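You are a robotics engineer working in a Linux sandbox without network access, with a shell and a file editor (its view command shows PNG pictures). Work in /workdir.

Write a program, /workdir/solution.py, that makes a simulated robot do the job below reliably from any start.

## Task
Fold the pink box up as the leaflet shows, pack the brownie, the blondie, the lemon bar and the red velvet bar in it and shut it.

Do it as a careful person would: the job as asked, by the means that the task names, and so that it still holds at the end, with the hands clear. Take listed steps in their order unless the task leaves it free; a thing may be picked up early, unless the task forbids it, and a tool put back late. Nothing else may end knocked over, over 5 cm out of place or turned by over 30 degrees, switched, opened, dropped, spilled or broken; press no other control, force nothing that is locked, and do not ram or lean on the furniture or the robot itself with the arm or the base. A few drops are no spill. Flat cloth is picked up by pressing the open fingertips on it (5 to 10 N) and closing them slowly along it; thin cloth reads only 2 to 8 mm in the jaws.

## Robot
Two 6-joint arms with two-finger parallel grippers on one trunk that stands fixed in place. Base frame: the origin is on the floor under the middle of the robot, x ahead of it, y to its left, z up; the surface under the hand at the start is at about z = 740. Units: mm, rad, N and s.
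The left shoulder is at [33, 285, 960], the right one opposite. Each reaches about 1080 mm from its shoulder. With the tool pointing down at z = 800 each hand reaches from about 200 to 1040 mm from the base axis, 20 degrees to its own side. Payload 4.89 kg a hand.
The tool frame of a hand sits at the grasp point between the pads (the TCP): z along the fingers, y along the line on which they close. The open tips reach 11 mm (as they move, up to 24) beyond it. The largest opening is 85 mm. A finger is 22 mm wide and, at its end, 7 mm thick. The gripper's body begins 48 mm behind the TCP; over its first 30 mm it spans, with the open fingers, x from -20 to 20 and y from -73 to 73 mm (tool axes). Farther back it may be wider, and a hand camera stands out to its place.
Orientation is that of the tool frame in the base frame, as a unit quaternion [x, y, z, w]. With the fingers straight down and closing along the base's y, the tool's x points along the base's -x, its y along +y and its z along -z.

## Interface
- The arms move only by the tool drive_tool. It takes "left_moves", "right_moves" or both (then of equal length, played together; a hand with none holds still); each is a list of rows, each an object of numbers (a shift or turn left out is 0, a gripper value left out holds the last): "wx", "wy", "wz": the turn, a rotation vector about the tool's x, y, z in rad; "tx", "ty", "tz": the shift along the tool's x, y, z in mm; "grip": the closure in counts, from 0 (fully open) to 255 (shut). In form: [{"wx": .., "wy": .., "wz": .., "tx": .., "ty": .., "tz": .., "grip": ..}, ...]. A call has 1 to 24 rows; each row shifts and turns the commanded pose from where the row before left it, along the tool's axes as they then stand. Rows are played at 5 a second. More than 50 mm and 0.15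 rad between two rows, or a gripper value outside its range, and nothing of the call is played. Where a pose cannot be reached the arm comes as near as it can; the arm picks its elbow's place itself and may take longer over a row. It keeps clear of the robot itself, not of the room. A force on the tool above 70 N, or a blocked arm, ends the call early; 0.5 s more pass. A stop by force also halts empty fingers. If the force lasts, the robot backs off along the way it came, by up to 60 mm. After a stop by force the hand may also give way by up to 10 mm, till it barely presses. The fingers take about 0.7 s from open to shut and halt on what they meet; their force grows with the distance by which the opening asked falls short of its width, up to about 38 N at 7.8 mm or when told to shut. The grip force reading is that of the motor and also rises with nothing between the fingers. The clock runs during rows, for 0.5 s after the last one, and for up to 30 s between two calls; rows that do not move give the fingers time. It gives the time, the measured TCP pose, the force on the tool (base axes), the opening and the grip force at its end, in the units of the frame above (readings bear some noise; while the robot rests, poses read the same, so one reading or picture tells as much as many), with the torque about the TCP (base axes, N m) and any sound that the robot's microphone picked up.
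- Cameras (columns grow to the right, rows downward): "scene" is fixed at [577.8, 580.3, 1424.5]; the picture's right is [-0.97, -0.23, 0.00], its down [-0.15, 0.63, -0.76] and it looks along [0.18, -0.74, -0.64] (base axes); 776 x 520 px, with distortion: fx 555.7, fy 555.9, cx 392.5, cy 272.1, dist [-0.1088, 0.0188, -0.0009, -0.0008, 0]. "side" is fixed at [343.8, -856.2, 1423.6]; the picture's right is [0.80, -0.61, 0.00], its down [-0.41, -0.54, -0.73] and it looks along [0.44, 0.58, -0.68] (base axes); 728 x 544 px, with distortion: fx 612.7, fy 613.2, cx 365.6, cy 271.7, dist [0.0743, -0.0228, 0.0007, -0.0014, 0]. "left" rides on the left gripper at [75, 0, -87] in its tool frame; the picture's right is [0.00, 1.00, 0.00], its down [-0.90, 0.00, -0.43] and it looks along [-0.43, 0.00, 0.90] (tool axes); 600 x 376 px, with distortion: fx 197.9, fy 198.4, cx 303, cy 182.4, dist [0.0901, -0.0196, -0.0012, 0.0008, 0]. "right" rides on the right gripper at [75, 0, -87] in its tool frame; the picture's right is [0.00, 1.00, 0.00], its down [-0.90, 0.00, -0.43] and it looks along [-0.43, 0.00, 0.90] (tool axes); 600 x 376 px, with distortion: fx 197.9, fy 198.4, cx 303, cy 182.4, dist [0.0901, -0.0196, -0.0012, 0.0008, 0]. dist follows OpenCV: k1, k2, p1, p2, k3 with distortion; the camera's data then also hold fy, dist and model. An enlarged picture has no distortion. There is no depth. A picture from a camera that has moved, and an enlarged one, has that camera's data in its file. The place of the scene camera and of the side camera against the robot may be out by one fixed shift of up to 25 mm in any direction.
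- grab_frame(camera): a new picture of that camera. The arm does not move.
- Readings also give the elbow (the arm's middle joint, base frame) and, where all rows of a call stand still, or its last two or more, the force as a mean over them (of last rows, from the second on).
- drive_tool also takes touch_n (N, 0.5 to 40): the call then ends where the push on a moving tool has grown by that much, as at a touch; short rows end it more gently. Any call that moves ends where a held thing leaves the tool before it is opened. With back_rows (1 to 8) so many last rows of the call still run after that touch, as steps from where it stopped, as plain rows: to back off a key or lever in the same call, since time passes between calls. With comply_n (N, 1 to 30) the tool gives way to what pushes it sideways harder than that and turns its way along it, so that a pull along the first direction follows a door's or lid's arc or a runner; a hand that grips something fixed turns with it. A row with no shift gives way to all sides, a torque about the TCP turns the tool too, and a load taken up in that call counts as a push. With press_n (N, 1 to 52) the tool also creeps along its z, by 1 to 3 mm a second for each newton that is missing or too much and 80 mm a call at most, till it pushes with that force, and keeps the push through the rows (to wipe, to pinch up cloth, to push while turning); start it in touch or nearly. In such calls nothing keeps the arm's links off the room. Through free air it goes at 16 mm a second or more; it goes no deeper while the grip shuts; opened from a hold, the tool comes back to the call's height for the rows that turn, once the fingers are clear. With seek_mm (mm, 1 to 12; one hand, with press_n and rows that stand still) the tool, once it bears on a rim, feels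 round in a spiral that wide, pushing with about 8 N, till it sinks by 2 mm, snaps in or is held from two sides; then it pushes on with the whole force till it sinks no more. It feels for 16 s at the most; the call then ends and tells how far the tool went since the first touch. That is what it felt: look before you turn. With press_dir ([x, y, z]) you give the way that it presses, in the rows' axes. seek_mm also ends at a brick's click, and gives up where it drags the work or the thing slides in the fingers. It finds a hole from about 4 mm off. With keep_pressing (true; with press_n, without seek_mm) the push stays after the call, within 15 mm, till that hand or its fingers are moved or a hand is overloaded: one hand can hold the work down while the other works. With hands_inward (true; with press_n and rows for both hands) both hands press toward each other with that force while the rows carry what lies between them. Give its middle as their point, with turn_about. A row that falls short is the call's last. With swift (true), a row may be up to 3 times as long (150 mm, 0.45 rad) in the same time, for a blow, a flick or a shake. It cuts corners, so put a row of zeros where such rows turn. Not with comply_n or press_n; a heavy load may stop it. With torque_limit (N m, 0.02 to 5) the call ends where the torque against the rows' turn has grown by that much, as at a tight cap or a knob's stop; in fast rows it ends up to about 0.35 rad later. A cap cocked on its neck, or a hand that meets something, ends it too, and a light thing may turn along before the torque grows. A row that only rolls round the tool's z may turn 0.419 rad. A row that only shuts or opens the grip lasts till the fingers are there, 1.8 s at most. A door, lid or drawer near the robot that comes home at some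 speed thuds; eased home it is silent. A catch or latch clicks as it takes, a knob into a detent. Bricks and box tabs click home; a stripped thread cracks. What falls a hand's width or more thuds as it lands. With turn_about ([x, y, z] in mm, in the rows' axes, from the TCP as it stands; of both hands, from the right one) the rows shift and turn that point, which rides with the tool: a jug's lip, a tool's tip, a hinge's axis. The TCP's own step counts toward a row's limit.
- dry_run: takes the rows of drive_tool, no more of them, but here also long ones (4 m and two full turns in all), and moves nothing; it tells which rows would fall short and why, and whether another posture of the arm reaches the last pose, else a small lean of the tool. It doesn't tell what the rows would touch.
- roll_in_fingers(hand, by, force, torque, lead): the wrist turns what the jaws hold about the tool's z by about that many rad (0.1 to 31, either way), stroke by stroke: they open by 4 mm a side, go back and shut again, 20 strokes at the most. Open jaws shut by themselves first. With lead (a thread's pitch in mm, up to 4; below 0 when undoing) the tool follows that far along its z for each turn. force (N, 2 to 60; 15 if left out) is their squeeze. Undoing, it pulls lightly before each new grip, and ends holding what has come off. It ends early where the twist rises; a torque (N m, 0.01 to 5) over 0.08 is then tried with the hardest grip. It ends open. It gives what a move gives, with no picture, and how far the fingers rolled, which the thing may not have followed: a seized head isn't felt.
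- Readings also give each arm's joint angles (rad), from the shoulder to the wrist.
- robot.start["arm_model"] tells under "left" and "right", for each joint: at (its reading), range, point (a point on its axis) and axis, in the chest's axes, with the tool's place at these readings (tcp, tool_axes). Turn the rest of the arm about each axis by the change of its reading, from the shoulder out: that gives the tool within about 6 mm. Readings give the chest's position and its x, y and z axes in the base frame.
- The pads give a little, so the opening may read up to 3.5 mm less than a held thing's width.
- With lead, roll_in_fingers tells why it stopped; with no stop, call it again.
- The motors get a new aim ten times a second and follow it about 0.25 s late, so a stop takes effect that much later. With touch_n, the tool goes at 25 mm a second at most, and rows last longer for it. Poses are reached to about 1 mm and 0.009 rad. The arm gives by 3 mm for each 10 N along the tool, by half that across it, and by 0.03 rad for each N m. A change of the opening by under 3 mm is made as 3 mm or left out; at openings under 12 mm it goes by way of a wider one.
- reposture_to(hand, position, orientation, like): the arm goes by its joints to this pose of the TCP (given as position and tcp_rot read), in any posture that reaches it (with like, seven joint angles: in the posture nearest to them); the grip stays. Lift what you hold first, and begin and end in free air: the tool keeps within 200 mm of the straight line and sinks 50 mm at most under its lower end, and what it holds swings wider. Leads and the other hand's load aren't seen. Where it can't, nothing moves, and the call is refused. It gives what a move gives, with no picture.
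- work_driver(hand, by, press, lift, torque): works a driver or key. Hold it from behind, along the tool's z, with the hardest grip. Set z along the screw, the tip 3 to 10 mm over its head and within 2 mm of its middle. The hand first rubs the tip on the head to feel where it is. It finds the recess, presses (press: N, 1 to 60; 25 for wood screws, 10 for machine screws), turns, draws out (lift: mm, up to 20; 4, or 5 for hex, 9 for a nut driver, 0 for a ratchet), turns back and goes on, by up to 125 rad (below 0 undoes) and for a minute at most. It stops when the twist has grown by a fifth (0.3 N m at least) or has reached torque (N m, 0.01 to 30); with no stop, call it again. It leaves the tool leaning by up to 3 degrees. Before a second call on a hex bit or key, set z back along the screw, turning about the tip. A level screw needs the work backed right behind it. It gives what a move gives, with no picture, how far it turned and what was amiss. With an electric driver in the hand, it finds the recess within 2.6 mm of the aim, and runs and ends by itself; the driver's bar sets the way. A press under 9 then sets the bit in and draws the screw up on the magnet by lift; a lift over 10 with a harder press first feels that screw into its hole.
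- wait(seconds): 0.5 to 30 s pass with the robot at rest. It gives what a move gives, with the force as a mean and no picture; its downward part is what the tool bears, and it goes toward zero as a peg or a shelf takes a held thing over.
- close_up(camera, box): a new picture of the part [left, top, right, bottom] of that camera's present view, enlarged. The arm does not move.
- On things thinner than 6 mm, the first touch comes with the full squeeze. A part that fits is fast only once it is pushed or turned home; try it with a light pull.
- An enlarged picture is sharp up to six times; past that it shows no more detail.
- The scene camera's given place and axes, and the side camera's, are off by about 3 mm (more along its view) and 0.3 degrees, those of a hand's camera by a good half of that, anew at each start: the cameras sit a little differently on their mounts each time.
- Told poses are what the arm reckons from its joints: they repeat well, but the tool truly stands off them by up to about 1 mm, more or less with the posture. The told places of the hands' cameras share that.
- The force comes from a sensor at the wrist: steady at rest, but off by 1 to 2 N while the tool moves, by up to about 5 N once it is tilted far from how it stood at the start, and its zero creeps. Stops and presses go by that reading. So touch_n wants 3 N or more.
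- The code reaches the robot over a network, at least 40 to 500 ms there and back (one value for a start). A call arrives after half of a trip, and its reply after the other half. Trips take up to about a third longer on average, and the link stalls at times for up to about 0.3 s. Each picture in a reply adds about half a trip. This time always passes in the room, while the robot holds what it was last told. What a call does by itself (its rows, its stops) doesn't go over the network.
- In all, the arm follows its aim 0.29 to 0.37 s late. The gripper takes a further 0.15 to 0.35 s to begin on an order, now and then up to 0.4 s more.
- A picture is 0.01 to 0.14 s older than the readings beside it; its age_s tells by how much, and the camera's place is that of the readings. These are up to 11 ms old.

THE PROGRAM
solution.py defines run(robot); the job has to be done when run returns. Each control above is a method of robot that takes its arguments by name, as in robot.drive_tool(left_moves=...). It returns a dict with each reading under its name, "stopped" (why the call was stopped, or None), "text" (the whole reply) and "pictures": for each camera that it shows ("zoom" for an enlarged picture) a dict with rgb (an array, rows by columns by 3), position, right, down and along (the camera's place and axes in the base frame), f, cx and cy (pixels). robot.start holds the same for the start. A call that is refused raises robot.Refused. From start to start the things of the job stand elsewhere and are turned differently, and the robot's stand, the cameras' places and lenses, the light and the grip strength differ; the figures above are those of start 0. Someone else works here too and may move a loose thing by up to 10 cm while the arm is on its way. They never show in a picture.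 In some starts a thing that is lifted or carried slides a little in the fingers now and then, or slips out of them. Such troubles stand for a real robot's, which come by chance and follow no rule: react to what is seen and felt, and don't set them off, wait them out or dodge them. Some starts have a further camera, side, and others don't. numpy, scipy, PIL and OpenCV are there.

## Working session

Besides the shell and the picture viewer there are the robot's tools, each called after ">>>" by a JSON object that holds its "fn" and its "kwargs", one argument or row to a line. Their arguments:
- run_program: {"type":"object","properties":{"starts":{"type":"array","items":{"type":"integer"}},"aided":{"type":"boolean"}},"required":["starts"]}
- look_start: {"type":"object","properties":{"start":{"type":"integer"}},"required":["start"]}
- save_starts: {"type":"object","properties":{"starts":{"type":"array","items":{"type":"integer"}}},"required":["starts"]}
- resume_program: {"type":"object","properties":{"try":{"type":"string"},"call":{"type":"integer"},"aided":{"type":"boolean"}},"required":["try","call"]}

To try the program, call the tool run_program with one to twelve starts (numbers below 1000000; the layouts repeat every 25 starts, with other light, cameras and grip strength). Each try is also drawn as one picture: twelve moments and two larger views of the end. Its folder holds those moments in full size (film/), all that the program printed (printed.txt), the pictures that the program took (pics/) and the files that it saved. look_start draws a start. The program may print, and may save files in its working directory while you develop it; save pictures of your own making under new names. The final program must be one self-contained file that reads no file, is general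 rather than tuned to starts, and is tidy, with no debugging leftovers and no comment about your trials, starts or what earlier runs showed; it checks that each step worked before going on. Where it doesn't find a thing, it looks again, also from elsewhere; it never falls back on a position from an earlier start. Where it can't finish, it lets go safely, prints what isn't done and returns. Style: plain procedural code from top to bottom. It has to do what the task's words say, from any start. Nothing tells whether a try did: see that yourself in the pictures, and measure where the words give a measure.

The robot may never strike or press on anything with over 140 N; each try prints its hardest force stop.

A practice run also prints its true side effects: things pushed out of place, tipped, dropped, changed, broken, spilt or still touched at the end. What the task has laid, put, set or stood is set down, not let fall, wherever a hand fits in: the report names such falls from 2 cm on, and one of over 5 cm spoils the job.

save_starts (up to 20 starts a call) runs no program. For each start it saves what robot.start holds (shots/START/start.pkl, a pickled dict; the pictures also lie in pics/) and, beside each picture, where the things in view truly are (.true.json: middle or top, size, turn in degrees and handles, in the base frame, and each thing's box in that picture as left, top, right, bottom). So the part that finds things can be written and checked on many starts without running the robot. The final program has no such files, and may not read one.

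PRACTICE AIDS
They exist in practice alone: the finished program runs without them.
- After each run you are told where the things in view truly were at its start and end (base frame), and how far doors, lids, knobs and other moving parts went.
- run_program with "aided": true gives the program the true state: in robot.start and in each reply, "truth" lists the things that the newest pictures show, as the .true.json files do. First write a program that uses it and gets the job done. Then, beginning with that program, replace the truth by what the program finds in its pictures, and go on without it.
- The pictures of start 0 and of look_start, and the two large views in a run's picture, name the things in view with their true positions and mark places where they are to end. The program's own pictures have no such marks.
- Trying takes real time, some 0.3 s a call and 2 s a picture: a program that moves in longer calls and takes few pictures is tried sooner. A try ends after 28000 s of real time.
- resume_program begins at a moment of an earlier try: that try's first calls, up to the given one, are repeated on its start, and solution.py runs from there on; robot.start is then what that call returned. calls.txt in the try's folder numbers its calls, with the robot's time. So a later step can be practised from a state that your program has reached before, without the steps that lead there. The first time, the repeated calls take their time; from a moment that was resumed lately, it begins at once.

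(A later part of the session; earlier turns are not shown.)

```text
start 611: the program ran to its end; ended at 759 s after 347 calls; force stops 0; side effects: none; picture: runs/052_start611/film.png
truly, at the start (base frame, mm): pink box middle [842.0, -167.0, 741.0], turned 155.0 degrees; brownie middle [651.0, -47.0, 753.0], turned -165.0 degrees; pink box inside top [842.0, -168.0, 743.0], turned 155.0 degrees; blondie middle [712.0, 197.0, 753.0], turned 180.0 degrees; lemon bar middle [834.0, 97.0, 753.0], turned -30.0 degrees; red velvet bar middle [822.0, 308.0, 753.0], turned -14.0 degrees; teal stop peg middle [750.0, 395.0, 761.0], turned 180.0 degrees; peg block middle [750.0, 395.0, 747.0], turned -90.0 degrees; pink box right lid wing middle [660.0, -327.0, 741.0], turned to 0.0 degrees (shut 90.0, open 0.0); letter t tile middle [715.0, 465.0, 752.0], turned -102.0 degrees; pink box right back ear middle [698.0, -222.0, 741.0], turned to 0.0 degrees (shut 90.0, open 0.0); letter a tile middle [785.0, 465.0, 752.0], turned -70.0 degrees; pink box lid middle [749.0, -365.0, 741.0], turned to 0.0 degrees (shut 90.0, open 0.0); pink box lid flap middle [705.0, -458.0, 741.0], turned to 0.0 degrees (shut 90.0, open 0.0); pink box back wall middle [795.0, -268.0, 741.0], turned to -0.0 degrees (shut 90.0, open 0.0); pink box right side middle [746.0, -121.0, 741.0], turned to -0.0 degrees (shut 90.0, open 0.0)
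truly, at the end (base frame, mm): pink box middle [682.0, -72.0, 741.0], turned -179.0 degrees; brownie middle [727.0, -53.0, 756.0], turned -91.0 degrees; pink box inside top [682.0, -74.0, 743.0], turned -179.0 degrees; blondie middle [700.0, -116.0, 756.0], turned -179.0 degrees; lemon bar middle [641.0, -91.0, 756.0], turned 1.0 degrees; red velvet bar middle [665.0, -30.0, 756.0], turned -90.0 degrees; pink box wall top middle [681.0, 11.0, 793.0], turned to 89.3 degrees (shut 90.0, open 0.0); pink box left front ear middle [733.0, 12.0, 767.0], turned to 89.6 degrees (shut 90.0, open 0.0); pink box front wall middle [681.0, 15.0, 767.0], turned to 89.4 degrees (shut 90.0, open 0.0); pink box lid flap middle [681.0, 3.0, 770.0], turned to 86.7 degrees (shut 90.0, open 0.0); pink box inner wall middle [681.0, 8.0, 767.0], turned to 89.9 degrees (shut 90.0, open 0.0); pink box right front ear middle [629.0, 11.0, 767.0], turned to 89.6 degrees (shut 90.0, open 0.0); pink box lid middle [682.0, -79.0, 792.0], turned to 93.1 degrees (shut 90.0, open 0.0); pink box left lid wing middle [757.0, -75.0, 772.0], turned to 96.1 degrees (shut 90.0, open 0.0); pink box left side middle [764.0, -71.0, 767.0], turned to 89.6 degrees (shut 90.0, open 0.0); pink box left back ear middle [736.0, -155.0, 767.0], turned to 89.4 degrees (shut 90.0, open 0.0)
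truly, parts that move: pink box right lid wing turns from 90 (shut) to 0 (open) degrees: 0 at the start, 0 to 172 on the way, 96.1 at the end; pink box right back ear turns from 90 (shut) to 0 (open) degrees: 0 at the start, -76.1 to 165.1 on the way, 90.7 at the end; pink box lid turns from 90 (shut) to 0 (open) degrees: 0 at the start, -1.3 to 93.1 on the way, 93.1 at the end; pink box lid flap turns from 90 (shut) to 0 (open) degrees: 0 at the start, 0 to 114 on the way, 86.7 at the end; pink box back wall turns from 90 (shut) to 0 (open) degrees: -0 at the start, -0.9 to 90.6 on the way, 87.6 at the end; pink box right side turns from 90 (shut) to 0 (open) degrees: -0 at the start, -1.7 to 160.4 on the way, 89.7 at the end; pink box right front ear turns from 90 (shut) to 0 (open) degrees: -0 at the start, -76.2 to 160.4 on the way, 89.6 at the end; pink box left back ear turns from 90 (shut) to 0 (open) degrees: 0 at the start, -74.6 to 166.7 on the way, 89.4 at the end
=0@0 =1@6 <24> aside brownie [651.5 -48.    0. ] -> [645.8  91.  114.2]
=2@51 =3@68 =4@87 =5@100 =6@113 =7@123   [155] roll_inner_wall:971 heard: click, click
=8@165 =9@198 =10@219 =11@242 =12@265 =13@278 =14@292 <299> lemon bar z0 true [849.0, 39.0, 753.0]  eNone
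=15@314 =16@329 <347> e[-0.6 -1.1 -0.1] lid:91 back wall:88 flap:72 | eFB=89 eNB=91 back=88 lid=93 flap=87
The box is folded, packed and shut.
end 347 757.7

start 713: the program ran to its end; ended at 652 s after 345 calls; force stops 0; side effects: none; picture: runs/052_start713/film.png
truly, at the start (base frame, mm): pink box middle [753.0, -85.0, 741.0], turned -162.0 degrees; brownie middle [667.0, 153.0, 753.0], turned 111.0 degrees; pink box inside top [753.0, -86.0, 743.0], turned -162.0 degrees; blondie middle [785.0, 251.0, 753.0], turned 127.0 degrees; lemon bar middle [973.0, 86.0, 753.0], turned 156.0 degrees; red velvet bar middle [667.0, 261.0, 753.0], turned -128.0 degrees; pink box right side middle [651.0, -117.0, 741.0], turned to -0.0 degrees (shut 90.0, open 0.0); pink box right back ear middle [685.0, -224.0, 741.0], turned to 0.0 degrees (shut 90.0, open 0.0); pink box inner wall middle [701.0, 77.0, 741.0], turned to -0.0 degrees (shut 90.0, open 0.0); teal stop peg middle [750.0, 445.0, 761.0], turned 180.0 degrees; pink box right front ear middle [617.0, -10.0, 741.0], turned to -0.0 degrees (shut 90.0, open 0.0); peg block middle [750.0, 445.0, 747.0], turned -90.0 degrees; pink box back wall middle [787.0, -192.0, 741.0], turned to -0.0 degrees (shut 90.0, open 0.0); pink box wall top middle [710.0, 50.0, 741.0], turned to -0.0 degrees (shut 90.0, open 0.0); pink box right lid wing middle [728.0, -326.0, 741.0], turned to 0.0 degrees (shut 90.0, open 0.0); pink box front wall middle [719.0, 22.0, 741.0], turned to -0.0 degrees (shut 90.0, open 0.0)
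truly, at the end (base frame, mm): pink box middle [680.0, -77.0, 741.0], turned -178.0 degrees; brownie middle [727.0, -59.0, 756.0], turned -179.0 degrees; pink box inside top [680.0, -79.0, 743.0], turned -178.0 degrees; blondie middle [700.0, -123.0, 756.0], turned 91.0 degrees; lemon bar middle [641.0, -98.0, 756.0], turned -178.0 degrees; red velvet bar middle [664.0, -39.0, 756.0], turned -179.0 degrees; pink box wall top middle [678.0, 7.0, 793.0], turned to 87.3 degrees (shut 90.0, open 0.0); pink box left front ear middle [731.0, 8.0, 767.0], turned to 89.6 degrees (shut 90.0, open 0.0); pink box front wall middle [678.0, 10.0, 767.0], turned to 89.4 degrees (shut 90.0, open 0.0); pink box lid flap middle [678.0, -2.0, 769.0], turned to 86.6 degrees (shut 90.0, open 0.0); pink box inner wall middle [678.0, 3.0, 768.0], turned to 91.9 degrees (shut 90.0, open 0.0); pink box right front ear middle [626.0, 5.0, 767.0], turned to 89.6 degrees (shut 90.0, open 0.0); pink box lid middle [681.0, -84.0, 791.0], turned to 93.1 degrees (shut 90.0, open 0.0); pink box left lid wing middle [756.0, -79.0, 771.0], turned to 95.4 degrees (shut 90.0, open 0.0); pink box left side middle [762.0, -75.0, 767.0], turned to 89.4 degrees (shut 90.0, open 0.0); pink box left back ear middle [736.0, -158.0, 767.0], turned to 90.9 degrees (shut 90.0, open 0.0)
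truly, parts that move: pink box right side turns from 90 (shut) to 0 (open) degrees: -0 at the start, -1.7 to 160.7 on the way, 89.8 at the end; pink box right back ear turns from 90 (shut) to 0 (open) degrees: 0 at the start, -77.2 to 165.8 on the way, 92.2 at the end; pink box inner wall turns from 90 (shut) to 0 (open) degrees: -0 at the start, -0 to 109.1 on the way, 91.9 at the end; pink box right front ear turns from 90 (shut) to 0 (open) degrees: -0 at the start, -77.2 to 157.6 on the way, 89.6 at the end; pink box back wall turns from 90 (shut) to 0 (open) degrees: -0 at the start, -0.5 to 90.6 on the way, 87.7 at the end; pink box wall top turns from 90 (shut) to 0 (open) degrees: -0 at the start, -0 to 97.6 on the way, 87.3 at the end; pink box right lid wing turns from 90 (shut) to 0 (open) degrees: 0 at the start, 0 to 172 on the way, 95.6 at the end; pink box front wall turns from 90 (shut) to 0 (open) degrees: -0 at the start, -0.1 to 92.4 on the way, 89.4 at the end
=0@0 <6> e[-3.   0.  -0.4]  | 
=1@6 =2@33 =3@51 =4@70 =5@83 =6@96 =7@106   [133] roll_inner_wall:971 heard: click, click
=8@143 =9@176 =10@196 =11@219 =12@242 =13@258 =14@273 <296> aside lemon bar [970.8  85.2 -23. ] -> [887.  107.8 156.5]
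<308> lemon bar z3 true [640.0, -100.0, 756.0]  e[ 1.5 -0.6 -4.6]
=15@308 =16@327 <345> e[-0.2 -0.6 -0.5] lid:92 back wall:87 flap:73 | back=88 lid=93 flap=87
The box is folded, packed and shut.
end 345 651.6

start 800: the program ran to its end; ended at 743 s after 341 calls; force stops 0; side effects: none; picture: runs/052_start800/film.png
truly, at the start (base frame, mm): pink box middle [839.0, -284.0, 741.0], turned 158.0 degrees; brownie middle [716.0, 207.0, 753.0], turned 89.0 degrees; pink box inside top [838.0, -285.0, 743.0], turned 158.0 degrees; blondie middle [865.0, 102.0, 753.0], turned 54.0 degrees; lemon bar middle [757.0, 56.0, 753.0], turned 83.0 degrees; red velvet bar middle [872.0, 226.0, 753.0], turned -148.0 degrees; pink box right back ear middle [697.0, -346.0, 741.0], turned to 0.0 degrees (shut 90.0, open 0.0); pink box right side middle [740.0, -243.0, 741.0], turned to 0.0 degrees (shut 90.0, open 0.0); pink box right lid wing middle [665.0, -453.0, 741.0], turned to 0.0 degrees (shut 90.0, open 0.0); pink box back wall middle [796.0, -388.0, 741.0], turned to -0.0 degrees (shut 90.0, open 0.0); pink box lid middle [756.0, -487.0, 741.0], turned to 0.0 degrees (shut 90.0, open 0.0); pink box right front ear middle [782.0, -139.0, 741.0], turned to -0.0 degrees (shut 90.0, open 0.0); teal stop peg middle [800.0, 395.0, 761.0], turned 180.0 degrees; peg block middle [800.0, 395.0, 747.0], turned -90.0 degrees; letter t tile middle [765.0, 465.0, 752.0], turned -102.0 degrees; pink box lid flap middle [717.0, -581.0, 741.0], turned to 0.0 degrees (shut 90.0, open 0.0)
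truly, at the end (base frame, mm): pink box middle [731.0, -78.0, 741.0], turned -179.0 degrees; brownie middle [776.0, -62.0, 756.0], turned 90.0 degrees; pink box inside top [732.0, -80.0, 743.0], turned -179.0 degrees; blondie middle [750.0, -125.0, 756.0], turned 2.0 degrees; lemon bar middle [690.0, -100.0, 756.0], turned 92.0 degrees; red velvet bar middle [714.0, -41.0, 756.0], turned -178.0 degrees; pink box wall top middle [730.0, 5.0, 793.0], turned to 90.2 degrees (shut 90.0, open 0.0); pink box left front ear middle [782.0, 6.0, 767.0], turned to 89.6 degrees (shut 90.0, open 0.0); pink box front wall middle [730.0, 8.0, 767.0], turned to 89.4 degrees (shut 90.0, open 0.0); pink box inner wall middle [730.0, 1.0, 767.0], turned to 89.0 degrees (shut 90.0, open 0.0); pink box lid flap middle [730.0, -3.0, 768.0], turned to 86.1 degrees (shut 90.0, open 0.0); pink box right front ear middle [677.0, 4.0, 767.0], turned to 89.6 degrees (shut 90.0, open 0.0); pink box lid middle [732.0, -85.0, 791.0], turned to 93.6 degrees (shut 90.0, open 0.0); pink box left lid wing middle [806.0, -81.0, 771.0], turned to 96.2 degrees (shut 90.0, open 0.0); pink box left side middle [813.0, -77.0, 767.0], turned to 89.8 degrees (shut 90.0, open 0.0); pink box left back ear middle [786.0, -160.0, 767.0], turned to 90.3 degrees (shut 90.0, open 0.0)
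truly, parts that move: pink box right back ear turns from 90 (shut) to 0 (open) degrees: 0 at the start, -76.4 to 168 on the way, 94.2 at the end; pink box right side turns from 90 (shut) to 0 (open) degrees: 0 at the start, -1.8 to 160.4 on the way, 89.9 at the end; pink box right lid wing turns from 90 (shut) to 0 (open) degrees: 0 at the start, 0 to 172 on the way, 96.2 at the end; pink box back wall turns from 90 (shut) to 0 (open) degrees: -0 at the start, -0.6 to 90.6 on the way, 87.7 at the end; pink box lid turns from 90 (shut) to 0 (open) degrees: 0 at the start, -1.3 to 93.6 on the way, 93.6 at the end; pink box right front ear turns from 90 (shut) to 0 (open) degrees: -0 at the start, -76.4 to 160.4 on the way, 89.6 at the end; pink box lid flap turns from 90 (shut) to 0 (open) degrees: 0 at the start, 0 to 114.7 on the way, 86.1 at the end; pink box front wall turns from 90 (shut) to 0 (open) degrees: -0 at the start, -0.2 to 92.7 on the way, 89.4 at the end
=0@0 <6> e[-2.9  1.  -0.1]  | 
=1@6 <12> lemon bar z0 true [757.0, 56.0, 753.0]  e[-1.2  3.5 -1. ]
<24> aside lemon bar [753.5  56.    0. ] -> [784.5 140.2 175.5]
=2@51 =3@69 =4@88 =5@101 =6@114 =7@124   [152] roll_inner_wall:971 heard: click, click
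=8@162 =9@195 =10@215 =11@238 =12@261 <264> brownie z0 true [710.0, 141.0, 753.0]  eNone
=13@280 =14@295 <308> lemon bar z3 true [690.0, -100.0, 756.0]  e[ 2.1  0.5 -3.6]
=15@308 =16@323 <341> e[ 0.6 -0.7  0.4] lid:95 back wall:89 flap:41 | eFB=90 back=88 lid=94 flap=86
The box is folded, packed and shut.
end 341 741.8

start 903: the program ran to its end; ended at 739 s after 354 calls; force stops 0; side effects: none; picture: runs/052_start903/film.png
truly, at the start (base frame, mm): pink box middle [758.0, -264.0, 741.0], turned 146.0 degrees; brownie middle [831.0, 154.0, 753.0], turned 76.0 degrees; pink box inside top [757.0, -265.0, 743.0], turned 146.0 degrees; blondie middle [832.0, 33.0, 753.0], turned -9.0 degrees; lemon bar middle [664.0, 27.0, 753.0], turned -37.0 degrees; red velvet bar middle [897.0, 231.0, 753.0], turned 75.0 degrees; pink box back wall middle [696.0, -357.0, 741.0], turned to -0.0 degrees (shut 90.0, open 0.0); pink box right back ear middle [607.0, -298.0, 741.0], turned to 0.0 degrees (shut 90.0, open 0.0); pink box right side middle [669.0, -205.0, 741.0], turned to 0.0 degrees (shut 90.0, open 0.0); pink box left back ear middle [785.0, -416.0, 741.0], turned to 0.0 degrees (shut 90.0, open 0.0); pink box left side middle [847.0, -323.0, 741.0], turned to -0.0 degrees (shut 90.0, open 0.0); pink box lid middle [637.0, -447.0, 741.0], turned to 0.0 degrees (shut 90.0, open 0.0); pink box front wall middle [820.0, -170.0, 741.0], turned to -0.0 degrees (shut 90.0, open 0.0); pink box right lid wing middle [554.0, -396.0, 741.0], turned to 0.0 degrees (shut 90.0, open 0.0); pink box right front ear middle [731.0, -111.0, 741.0], turned to -0.0 degrees (shut 90.0, open 0.0); pink box wall top middle [836.0, -146.0, 741.0], turned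 to -0.0 degrees (shut 90.0, open 0.0)
truly, at the end (base frame, mm): pink box middle [680.0, -64.0, 741.0], turned -179.0 degrees; brownie middle [725.0, -48.0, 756.0], turned 90.0 degrees; pink box inside top [680.0, -66.0, 743.0], turned -179.0 degrees; blondie middle [697.0, -112.0, 756.0], turned -90.0 degrees; lemon bar middle [639.0, -85.0, 756.0], turned 1.0 degrees; red velvet bar middle [663.0, -26.0, 756.0], turned 1.0 degrees; pink box wall top middle [679.0, 19.0, 793.0], turned to 89.4 degrees (shut 90.0, open 0.0); pink box left front ear middle [732.0, 20.0, 767.0], turned to 89.6 degrees (shut 90.0, open 0.0); pink box front wall middle [679.0, 23.0, 767.0], turned to 89.4 degrees (shut 90.0, open 0.0); pink box inner wall middle [679.0, 15.0, 767.0], turned to 89.8 degrees (shut 90.0, open 0.0); pink box lid flap middle [679.0, 11.0, 768.0], turned to 86.2 degrees (shut 90.0, open 0.0); pink box right front ear middle [627.0, 18.0, 767.0], turned to 89.6 degrees (shut 90.0, open 0.0); pink box lid middle [680.0, -71.0, 791.0], turned to 93.6 degrees (shut 90.0, open 0.0); pink box left lid wing middle [755.0, -68.0, 771.0], turned to 95.9 degrees (shut 90.0, open 0.0); pink box left side middle [762.0, -63.0, 767.0], turned to 89.5 degrees (shut 90.0, open 0.0); pink box left back ear middle [734.0, -146.0, 767.0], turned to 91.1 degrees (shut 90.0, open 0.0)
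truly, parts that move: pink box back wall turns from 90 (shut) to 0 (open) degrees: -0 at the start, -1.2 to 90.6 on the way, 87.8 at the end; pink box right back ear turns from 90 (shut) to 0 (open) degrees: 0 at the start, -77.9 to 166.4 on the way, 93.4 at the end; pink box right side turns from 90 (shut) to 0 (open) degrees: 0 at the start, -1.5 to 160.9 on the way, 90.2 at the end; pink box left back ear turns from 90 (shut) to 0 (open) degrees: 0 at the start, -75.5 to 164.8 on the way, 91.1 at the end; pink box left side turns from 90 (shut) to 0 (open) degrees: -0 at the start, -0 to 160.2 on the way, 89.5 at the end; pink box lid turns from 90 (shut) to 0 (open) degrees: 0 at the start, -1.2 to 93.6 on the way, 93.6 at the end; pink box front wall turns from 90 (shut) to 0 (open) degrees: -0 at the start, -0.2 to 92.2 on the way, 89.4 at the end; pink box right lid wing turns from 90 (shut) to 0 (open) degrees: 0 at the start, 0 to 172 on the way, 96 at the end
=0@0 =1@6 <24> aside blondie [828.5  32.    0. ] -> [761.   92.  171.6]
<42> aside lemon bar [662.5  26.    0. ] -> [672.5 119.8 149.9]
=2@69 =3@86 =4@105 =5@118 =6@131 =7@141   [169] roll_inner_wall:971 heard: click, click
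=8@179 =9@212 =10@233 =11@256 =12@279 =13@295 =14@308 =15@321 =16@336 <354> e[-1.   0.  -0.3] lid:107 back wall:87 flap:51 | eFB=91 back=88 lid=94 flap=86
The box is folded, packed and shut.
end 354 738.4

start 1004: the program ran to its end; ended at 748 s after 380 calls; force stops 0; side effects: none; picture: runs/052_start1004/film.png
truly, at the start (base frame, mm): pink box middle [773.0, -297.0, 741.0], turned 159.0 degrees; brownie middle [798.0, 129.0, 753.0], turned 41.0 degrees; pink box inside top [773.0, -299.0, 743.0], turned 159.0 degrees; blondie middle [687.0, -15.0, 753.0], turned -7.0 degrees; lemon bar middle [781.0, -32.0, 753.0], turned 97.0 degrees; red velvet bar middle [870.0, 12.0, 753.0], turned -48.0 degrees; pink box back wall middle [733.0, -402.0, 741.0], turned to -0.0 degrees (shut 90.0, open 0.0); pink box right back ear middle [634.0, -363.0, 741.0], turned to 0.0 degrees (shut 90.0, open 0.0); pink box lid middle [695.0, -502.0, 741.0], turned to 0.0 degrees (shut 90.0, open 0.0); pink box right lid wing middle [604.0, -471.0, 741.0], turned to 0.0 degrees (shut 90.0, open 0.0); pink box left lid wing middle [785.0, -540.0, 741.0], turned to 0.0 degrees (shut 90.0, open 0.0); pink box left back ear middle [834.0, -440.0, 741.0], turned to 0.0 degrees (shut 90.0, open 0.0); pink box lid flap middle [659.0, -598.0, 741.0], turned to 0.0 degrees (shut 90.0, open 0.0); pink box right side middle [673.0, -259.0, 741.0], turned to -0.0 degrees (shut 90.0, open 0.0); pink box left side middle [874.0, -335.0, 741.0], turned to 0.0 degrees (shut 90.0, open 0.0); pink box front wall middle [814.0, -192.0, 741.0], turned to -0.0 degrees (shut 90.0, open 0.0)
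truly, at the end (base frame, mm): pink box middle [681.0, -80.0, 741.0], turned -179.0 degrees; pink box inside top [681.0, -81.0, 743.0], turned -179.0 degrees; blondie middle [698.0, -127.0, 756.0], turned -89.0 degrees; lemon bar middle [639.0, -100.0, 756.0], turned -179.0 degrees; red velvet bar middle [662.0, -39.0, 756.0], turned -89.0 degrees; pink box wall top middle [679.0, 4.0, 793.0], turned to 89.5 degrees (shut 90.0, open 0.0); pink box left front ear middle [732.0, 5.0, 767.0], turned to 89.6 degrees (shut 90.0, open 0.0); pink box front wall middle [679.0, 7.0, 767.0], turned to 89.4 degrees (shut 90.0, open 0.0); pink box lid flap middle [679.0, -5.0, 770.0], turned to 86.8 degrees (shut 90.0, open 0.0); pink box inner wall middle [679.0, 0.0, 767.0], turned to 89.7 degrees (shut 90.0, open 0.0); pink box right front ear middle [627.0, 3.0, 767.0], turned to 89.6 degrees (shut 90.0, open 0.0); pink box lid middle [681.0, -87.0, 792.0], turned to 92.9 degrees (shut 90.0, open 0.0); pink box left lid wing middle [756.0, -82.0, 772.0], turned to 95.9 degrees (shut 90.0, open 0.0); pink box left side middle [762.0, -78.0, 767.0], turned to 89.4 degrees (shut 90.0, open 0.0); pink box left back ear middle [735.0, -162.0, 767.0], turned to 89.4 degrees (shut 90.0, open 0.0); pink box right lid wing middle [606.0, -85.0, 772.0], turned to 95.8 degrees (shut 90.0, open 0.0)
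truly, parts that move: pink box back wall turns from 90 (shut) to 0 (open) degrees: -0 at the start, -0.9 to 90.6 on the way, 87.6 at the end; pink box right back ear turns from 90 (shut) to 0 (open) degrees: 0 at the start, -77.4 to 165.4 on the way, 92.4 at the end; pink box lid turns from 90 (shut) to 0 (open) degrees: 0 at the start, -1.3 to 92.9 on the way, 92.9 at the end; pink box right lid wing turns from 90 (shut) to 0 (open) degrees: 0 at the start, 0 to 172 on the way, 95.8 at the end; pink box left lid wing turns from 90 (shut) to 0 (open) degrees: 0 at the start, 0 to 172 on the way, 95.9 at the end; pink box left back ear turns from 90 (shut) to 0 (open) degrees: 0 at the start, -74 to 164.6 on the way, 89.4 at the end; pink box lid flap turns from 90 (shut) to 0 (open) degrees: 0 at the start, 0 to 114.5 on the way, 86.8 at the end; pink box right side turns from 90 (shut) to 0 (open) degrees: -0 at the start, -0.7 to 160.8 on the way, 89.8 at the end
=0@0 <6> e[-2.7 -2.5  0.1]  | 
<6> spot brownie [790.5 114.    0. ] true [798. 129.   0.]
=1@6 <16> red velvet bar z0 true [920.0, -71.0, 753.0]  eNone
<16> aside red velvet bar [864.5   2.    0. ] -> [867.5  12.2 -48. ]
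<22> red velvet bar z0 true [920.0, -71.0, 753.0]  e[-3.5 -1.8  0. ]
<24> red velvet bar z0 true [920.0, -71.0, 753.0]  e[-3.2  0.5 -3. ]
<35> red velvet bar z0 true [879.0, 83.0, 753.0]  e[-3.2  0.3 -0.5]
<35> aside red velvet bar [867.5  12.2 -48. ] -> [875.8  83.3 139.5]
<53> aside blondie [684.5 -20.    0. ] -> [684.5  90.5 179.3]
<69> aside lemon bar [776.5 -36.    0. ] -> [719.  175.5 109.8]
=2@96 =3@113 =4@132 =5@145 =6@158 =7@168   [196] roll_inner_wall:971 heard: click, click
=8@206 =9@239 =10@259 =11@282 =12@306 =13@322 =14@335 =15@348 <362> red velvet bar z3 true [662.0, -41.0, 756.0]  e[-0.7  0.2  3.1]
=16@362 <380> e[-2.2  0.2 -0.1] lid:93 back wall:86 flap:66 | eFB=89 back=88 lid=93 flap=87
The box is folded, packed and shut.
end 380 747.5
```

```bash
cd /workdir; wc -l src/*.py
```

```text
  214 src/1_base.py
  312 src/2_see.py
  201 src/3_look.py
  428 src/4_fold.py
 1155 total
```

```bash
cd /workdir; cat src/1_base.py
```

```text
"""Fold the pink box, pack the four squares into it and shut it.

Lengths are in mm and angles in degrees; heights count from the table top.
Box frame: the origin is the middle of the box's floor, u points to its near side, v to its lid.
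A hand pose is [x, y, z, heading, lean x, lean y] of the shut fingertips. The heading is the way
that the hand's camera stands out, the lean the way that the fingers point off straight down.
"""
import re
from types import SimpleNamespace

import cv2
import numpy as np
from scipy.optimize import least_squares
from scipy.signal import fftconvolve
from scipy.spatial.transform import Rotation

HANDS = ('left', 'right')
TABLE = np.array([0, 0, 740.0])
TIP = 24                    # shut fingertips beyond the TCP
HALF_FINGER = 11
WRIST = 266                 # wrist centre behind the shut fingertips
REACH = 900                 # wrist centre from the arm's first axis, with the elbow still bent
CARD = 2.8

now = SimpleNamespace()     # the robot, and what is known of it and of the things


class Failed(Exception):
    """A step did not work."""


# ---------------------------------------------------------------- geometry

def sin(angle):
    return np.sin(np.radians(angle))


def cos(angle):
    return np.cos(np.radians(angle))


def spin(angle):
    return np.array([[cos(angle), -sin(angle), 0], [sin(angle), cos(angle), 0], [0, 0, 1]])


def turned(vector):
    return Rotation.from_rotvec(np.radians(vector)).as_matrix()


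def nearest_angle(angle, near, period=360):
    return near + (angle - near + period / 2) % period - period / 2


def placed(points, place):
    """Points given in the frame of a thing that stands at place = [x, y, yaw]."""
    return np.asarray(points) @ spin(place[2]).T + [place[0], place[1], 0]


def in_box_frame(point):
    return (np.asarray(point) - [*now.box[:2], 0]) @ spin(now.box[2])


def tool_axes(pose):
    return turned([pose[5], -pose[4], 0]) @ spin(pose[3]) @ np.diag([1, -1, -1])


def at(u, v, z, turn=0, lean=(0, 0), point=(0, 0, 0), place=None):
    """The pose that puts a point of the hand (tool axes, from the shut tips) at u, v, z."""
    place = now.box if place is None else place
    pose = np.array([*placed([u, v, z], place), place[2] + turn, *spin(place[2])[:2, :2] @ lean])
    pose[:3] -= tool_axes(pose) @ point
    return pose


def height(pose, z):
    return np.array([*pose[:2], z, *pose[3:]])


def tips(width):
    """Where the fingertips are at this opening, from the shut tips: they draw back as they open."""
    return np.array([0, 0, np.sqrt(57.5 ** 2 - (width / 2 - 5.7) ** 2) - 33.2 - TIP])


def outward(hand, point):
    return np.asarray(point[:2]) - now.robot.start['arm_model'][hand]['point'][0][:2]


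def spare_reach(hand, pose):
    wrist = pose[:3] - WRIST * tool_axes(pose)[:, 2]
    return REACH - 0.013 * pose[4:] @ pose[4:] - 0.0009 * pose[2] ** 2 - np.hypot(*outward(hand, wrist))


def in_reach(hand, pose):
    """The pose, leaned outward as far as the arm needs to get there."""
    pose = pose.copy()
    way = outward(hand, pose)
    while spare_reach(hand, pose) < 0 and np.hypot(*pose[4:]) < 50:
        pose[4:] += 0.5 * way / np.hypot(*way)
    return pose


# ---------------------------------------------------------------- moving

def tool_frame(pose):
    frame = np.eye(4)
    frame[:3, :3] = tool_axes(pose)
    frame[:3, 3] = pose[:3] + TABLE - TIP * frame[:3, 2]
    return frame


def measured(hand):
    axes = Rotation.from_quat(now.reading[hand + '_tcp_rot']).as_matrix()
    z = axes[:, 2]
    lean = z[:2] / max(np.hypot(*z[:2]), 1e-9) * np.degrees(np.arccos(min(-z[2], 1)))
    x = turned([-lean[1], lean[0], 0]) @ axes[:, 0]
    heading = nearest_angle(np.degrees(np.arctan2(x[1], x[0])), now.pose[hand][3])
    return np.array([*(now.reading[hand + '_position'] + TIP * z - TABLE), heading, *lean])


def felt(hand, point=(0, 0, 0)):
    """Where a point of the hand is in the box frame."""
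    pose = measured(hand)
    return in_box_frame(pose[:3] + tool_axes(pose) @ point)


def opening(hand):
    return now.reading[hand + '_width']


def counts(width):
    return round(float(np.interp(width, [0, 4.8, 18.5, 31.1, 45.1, 52.5, 65.1, 85.2],
                                 [255, 240, 200, 160, 120, 100, 60, 0])))


def row(start, end, width):
    change = np.linalg.inv(tool_frame(start)) @ tool_frame(end)
    values = [*Rotation.from_matrix(change[:3, :3]).as_rotvec(), *change[:3, 3]]
    entry = dict(zip(('wx', 'wy', 'wz', 'tx', 'ty', 'tz'), map(float, values)))
    if width is not None:
        entry['grip'] = counts(width)
    return entry


def move(paths, step=42, swing=8, jaws=None, rest=0, free=False, resumes=4, **options):
    """Take the hands together along {hand: pose or list of poses}, and tell whether a touch ended it.

    step and swing limit a row's shift and turn, jaws gives {hand: opening}, rest adds still rows.
    With free, the hands end in free air, where their readings show what the arms were last told.
    Card that comes off a finger stops a call too; the move then goes on, a few times at most.
    """
    jaws = jaws or {}
    paths = {**{hand: now.pose[hand] for hand in jaws}, **paths}
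    paths = {hand: list(np.atleast_2d(path)) for hand, path in paths.items()}
    length = max(map(len, paths.values()))
    goals = np.array([path + path[-1:] * (length - len(path)) for path in paths.values()]).swapaxes(0, 1)
    plan = []
    for index, (start, end) in enumerate(zip([np.array([now.pose[hand] for hand in paths]), *goals], goals)):
        shift, turn, lean = (np.linalg.norm((end - start)[:, part], axis=1).max()
                             for part in (slice(3), slice(3, 6), slice(4, 6)))
        n = int(np.ceil(max(shift / step, (shift + 0.42 * lean) / 46, turn / swing, 1) - 1e-6))
        plan += [(index, start + (end - start) * (k + 1) / n) for k in range(n)]
    plan += plan[-1:] * max(rest, free)
    for first in range(0, len(plan), 24):
        part = plan[first:first + 24]
        rows = {}
        for i, hand in enumerate(paths):
            poses = [now.pose[hand]] + [poses[i] for _, poses in part]
            rows[hand + '_moves'] = [row(a, b, jaws.get(hand)) for a, b in zip(poses, poses[1:])]
            now.pose[hand] = poses[-1]
        now.reading = now.robot.drive_tool(**rows, **options)
        now.clicks += now.reading['text'].count('click')
        stop = now.reading['stopped']
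        for hand in HANDS if stop else paths if 'press_n' in options else ():
            now.pose[hand] = measured(hand)
        if stop and 'left the tool' in stop and resumes:
            number = re.search(r'row (\d+)', stop)
            index = part[min(int(number[1]), len(part)) - 1 if number else -1][0]
            return move({hand: goals[index:, i] for i, hand in enumerate(paths)},
                        step, swing, jaws, rest, free, resumes - 1, **options)
        if stop and 'touch_n' in options:
            return True
        if stop:
            raise Failed('a move was stopped: ' + stop)
    for hand in paths if free else ():
        now.pose[hand] = measured(hand)
    return False


def set_jaws(hand, width, rest=3):
    move({}, jaws={hand: width}, rest=rest)


def over_to(hand, pose, z):
    """Up to at least z, and across to above the pose."""
    start = now.pose[hand]
    return [height(start, max(z, start[2])), height(pose, max(z, pose[2]))]


def hold_down(hand, u, v, force, turn=0, lean=(0, 0), clear=80):
    """Pin the card to the table with the shut fingertips until let_go."""
    lower_edge = -np.sign(tool_axes(at(u, v, 0, turn, lean))[2, 0]) * (np.hypot(*lean) > 15)
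    pose = at(u, v, 8, turn, lean, (HALF_FINGER * lower_edge, 0, 0))
    move({hand: over_to(hand, pose, clear) + [height(pose, 35)]}, jaws={hand: 0}, free=True)
    move({hand: pose}, step=20)
    down = tool_axes(pose).T @ [0, 0, -1]
    move({hand: pose}, rest=5, press_n=force, press_dir=down.round(3).tolist(), keep_pressing=True)
    if now.reading[hand + '_ft_force'][2] < force / 2:
        raise Failed('the holding hand does not bear on the card')


def let_go(hand, z=90):
    move({hand: height(now.pose[hand], z)}, free=True)
```

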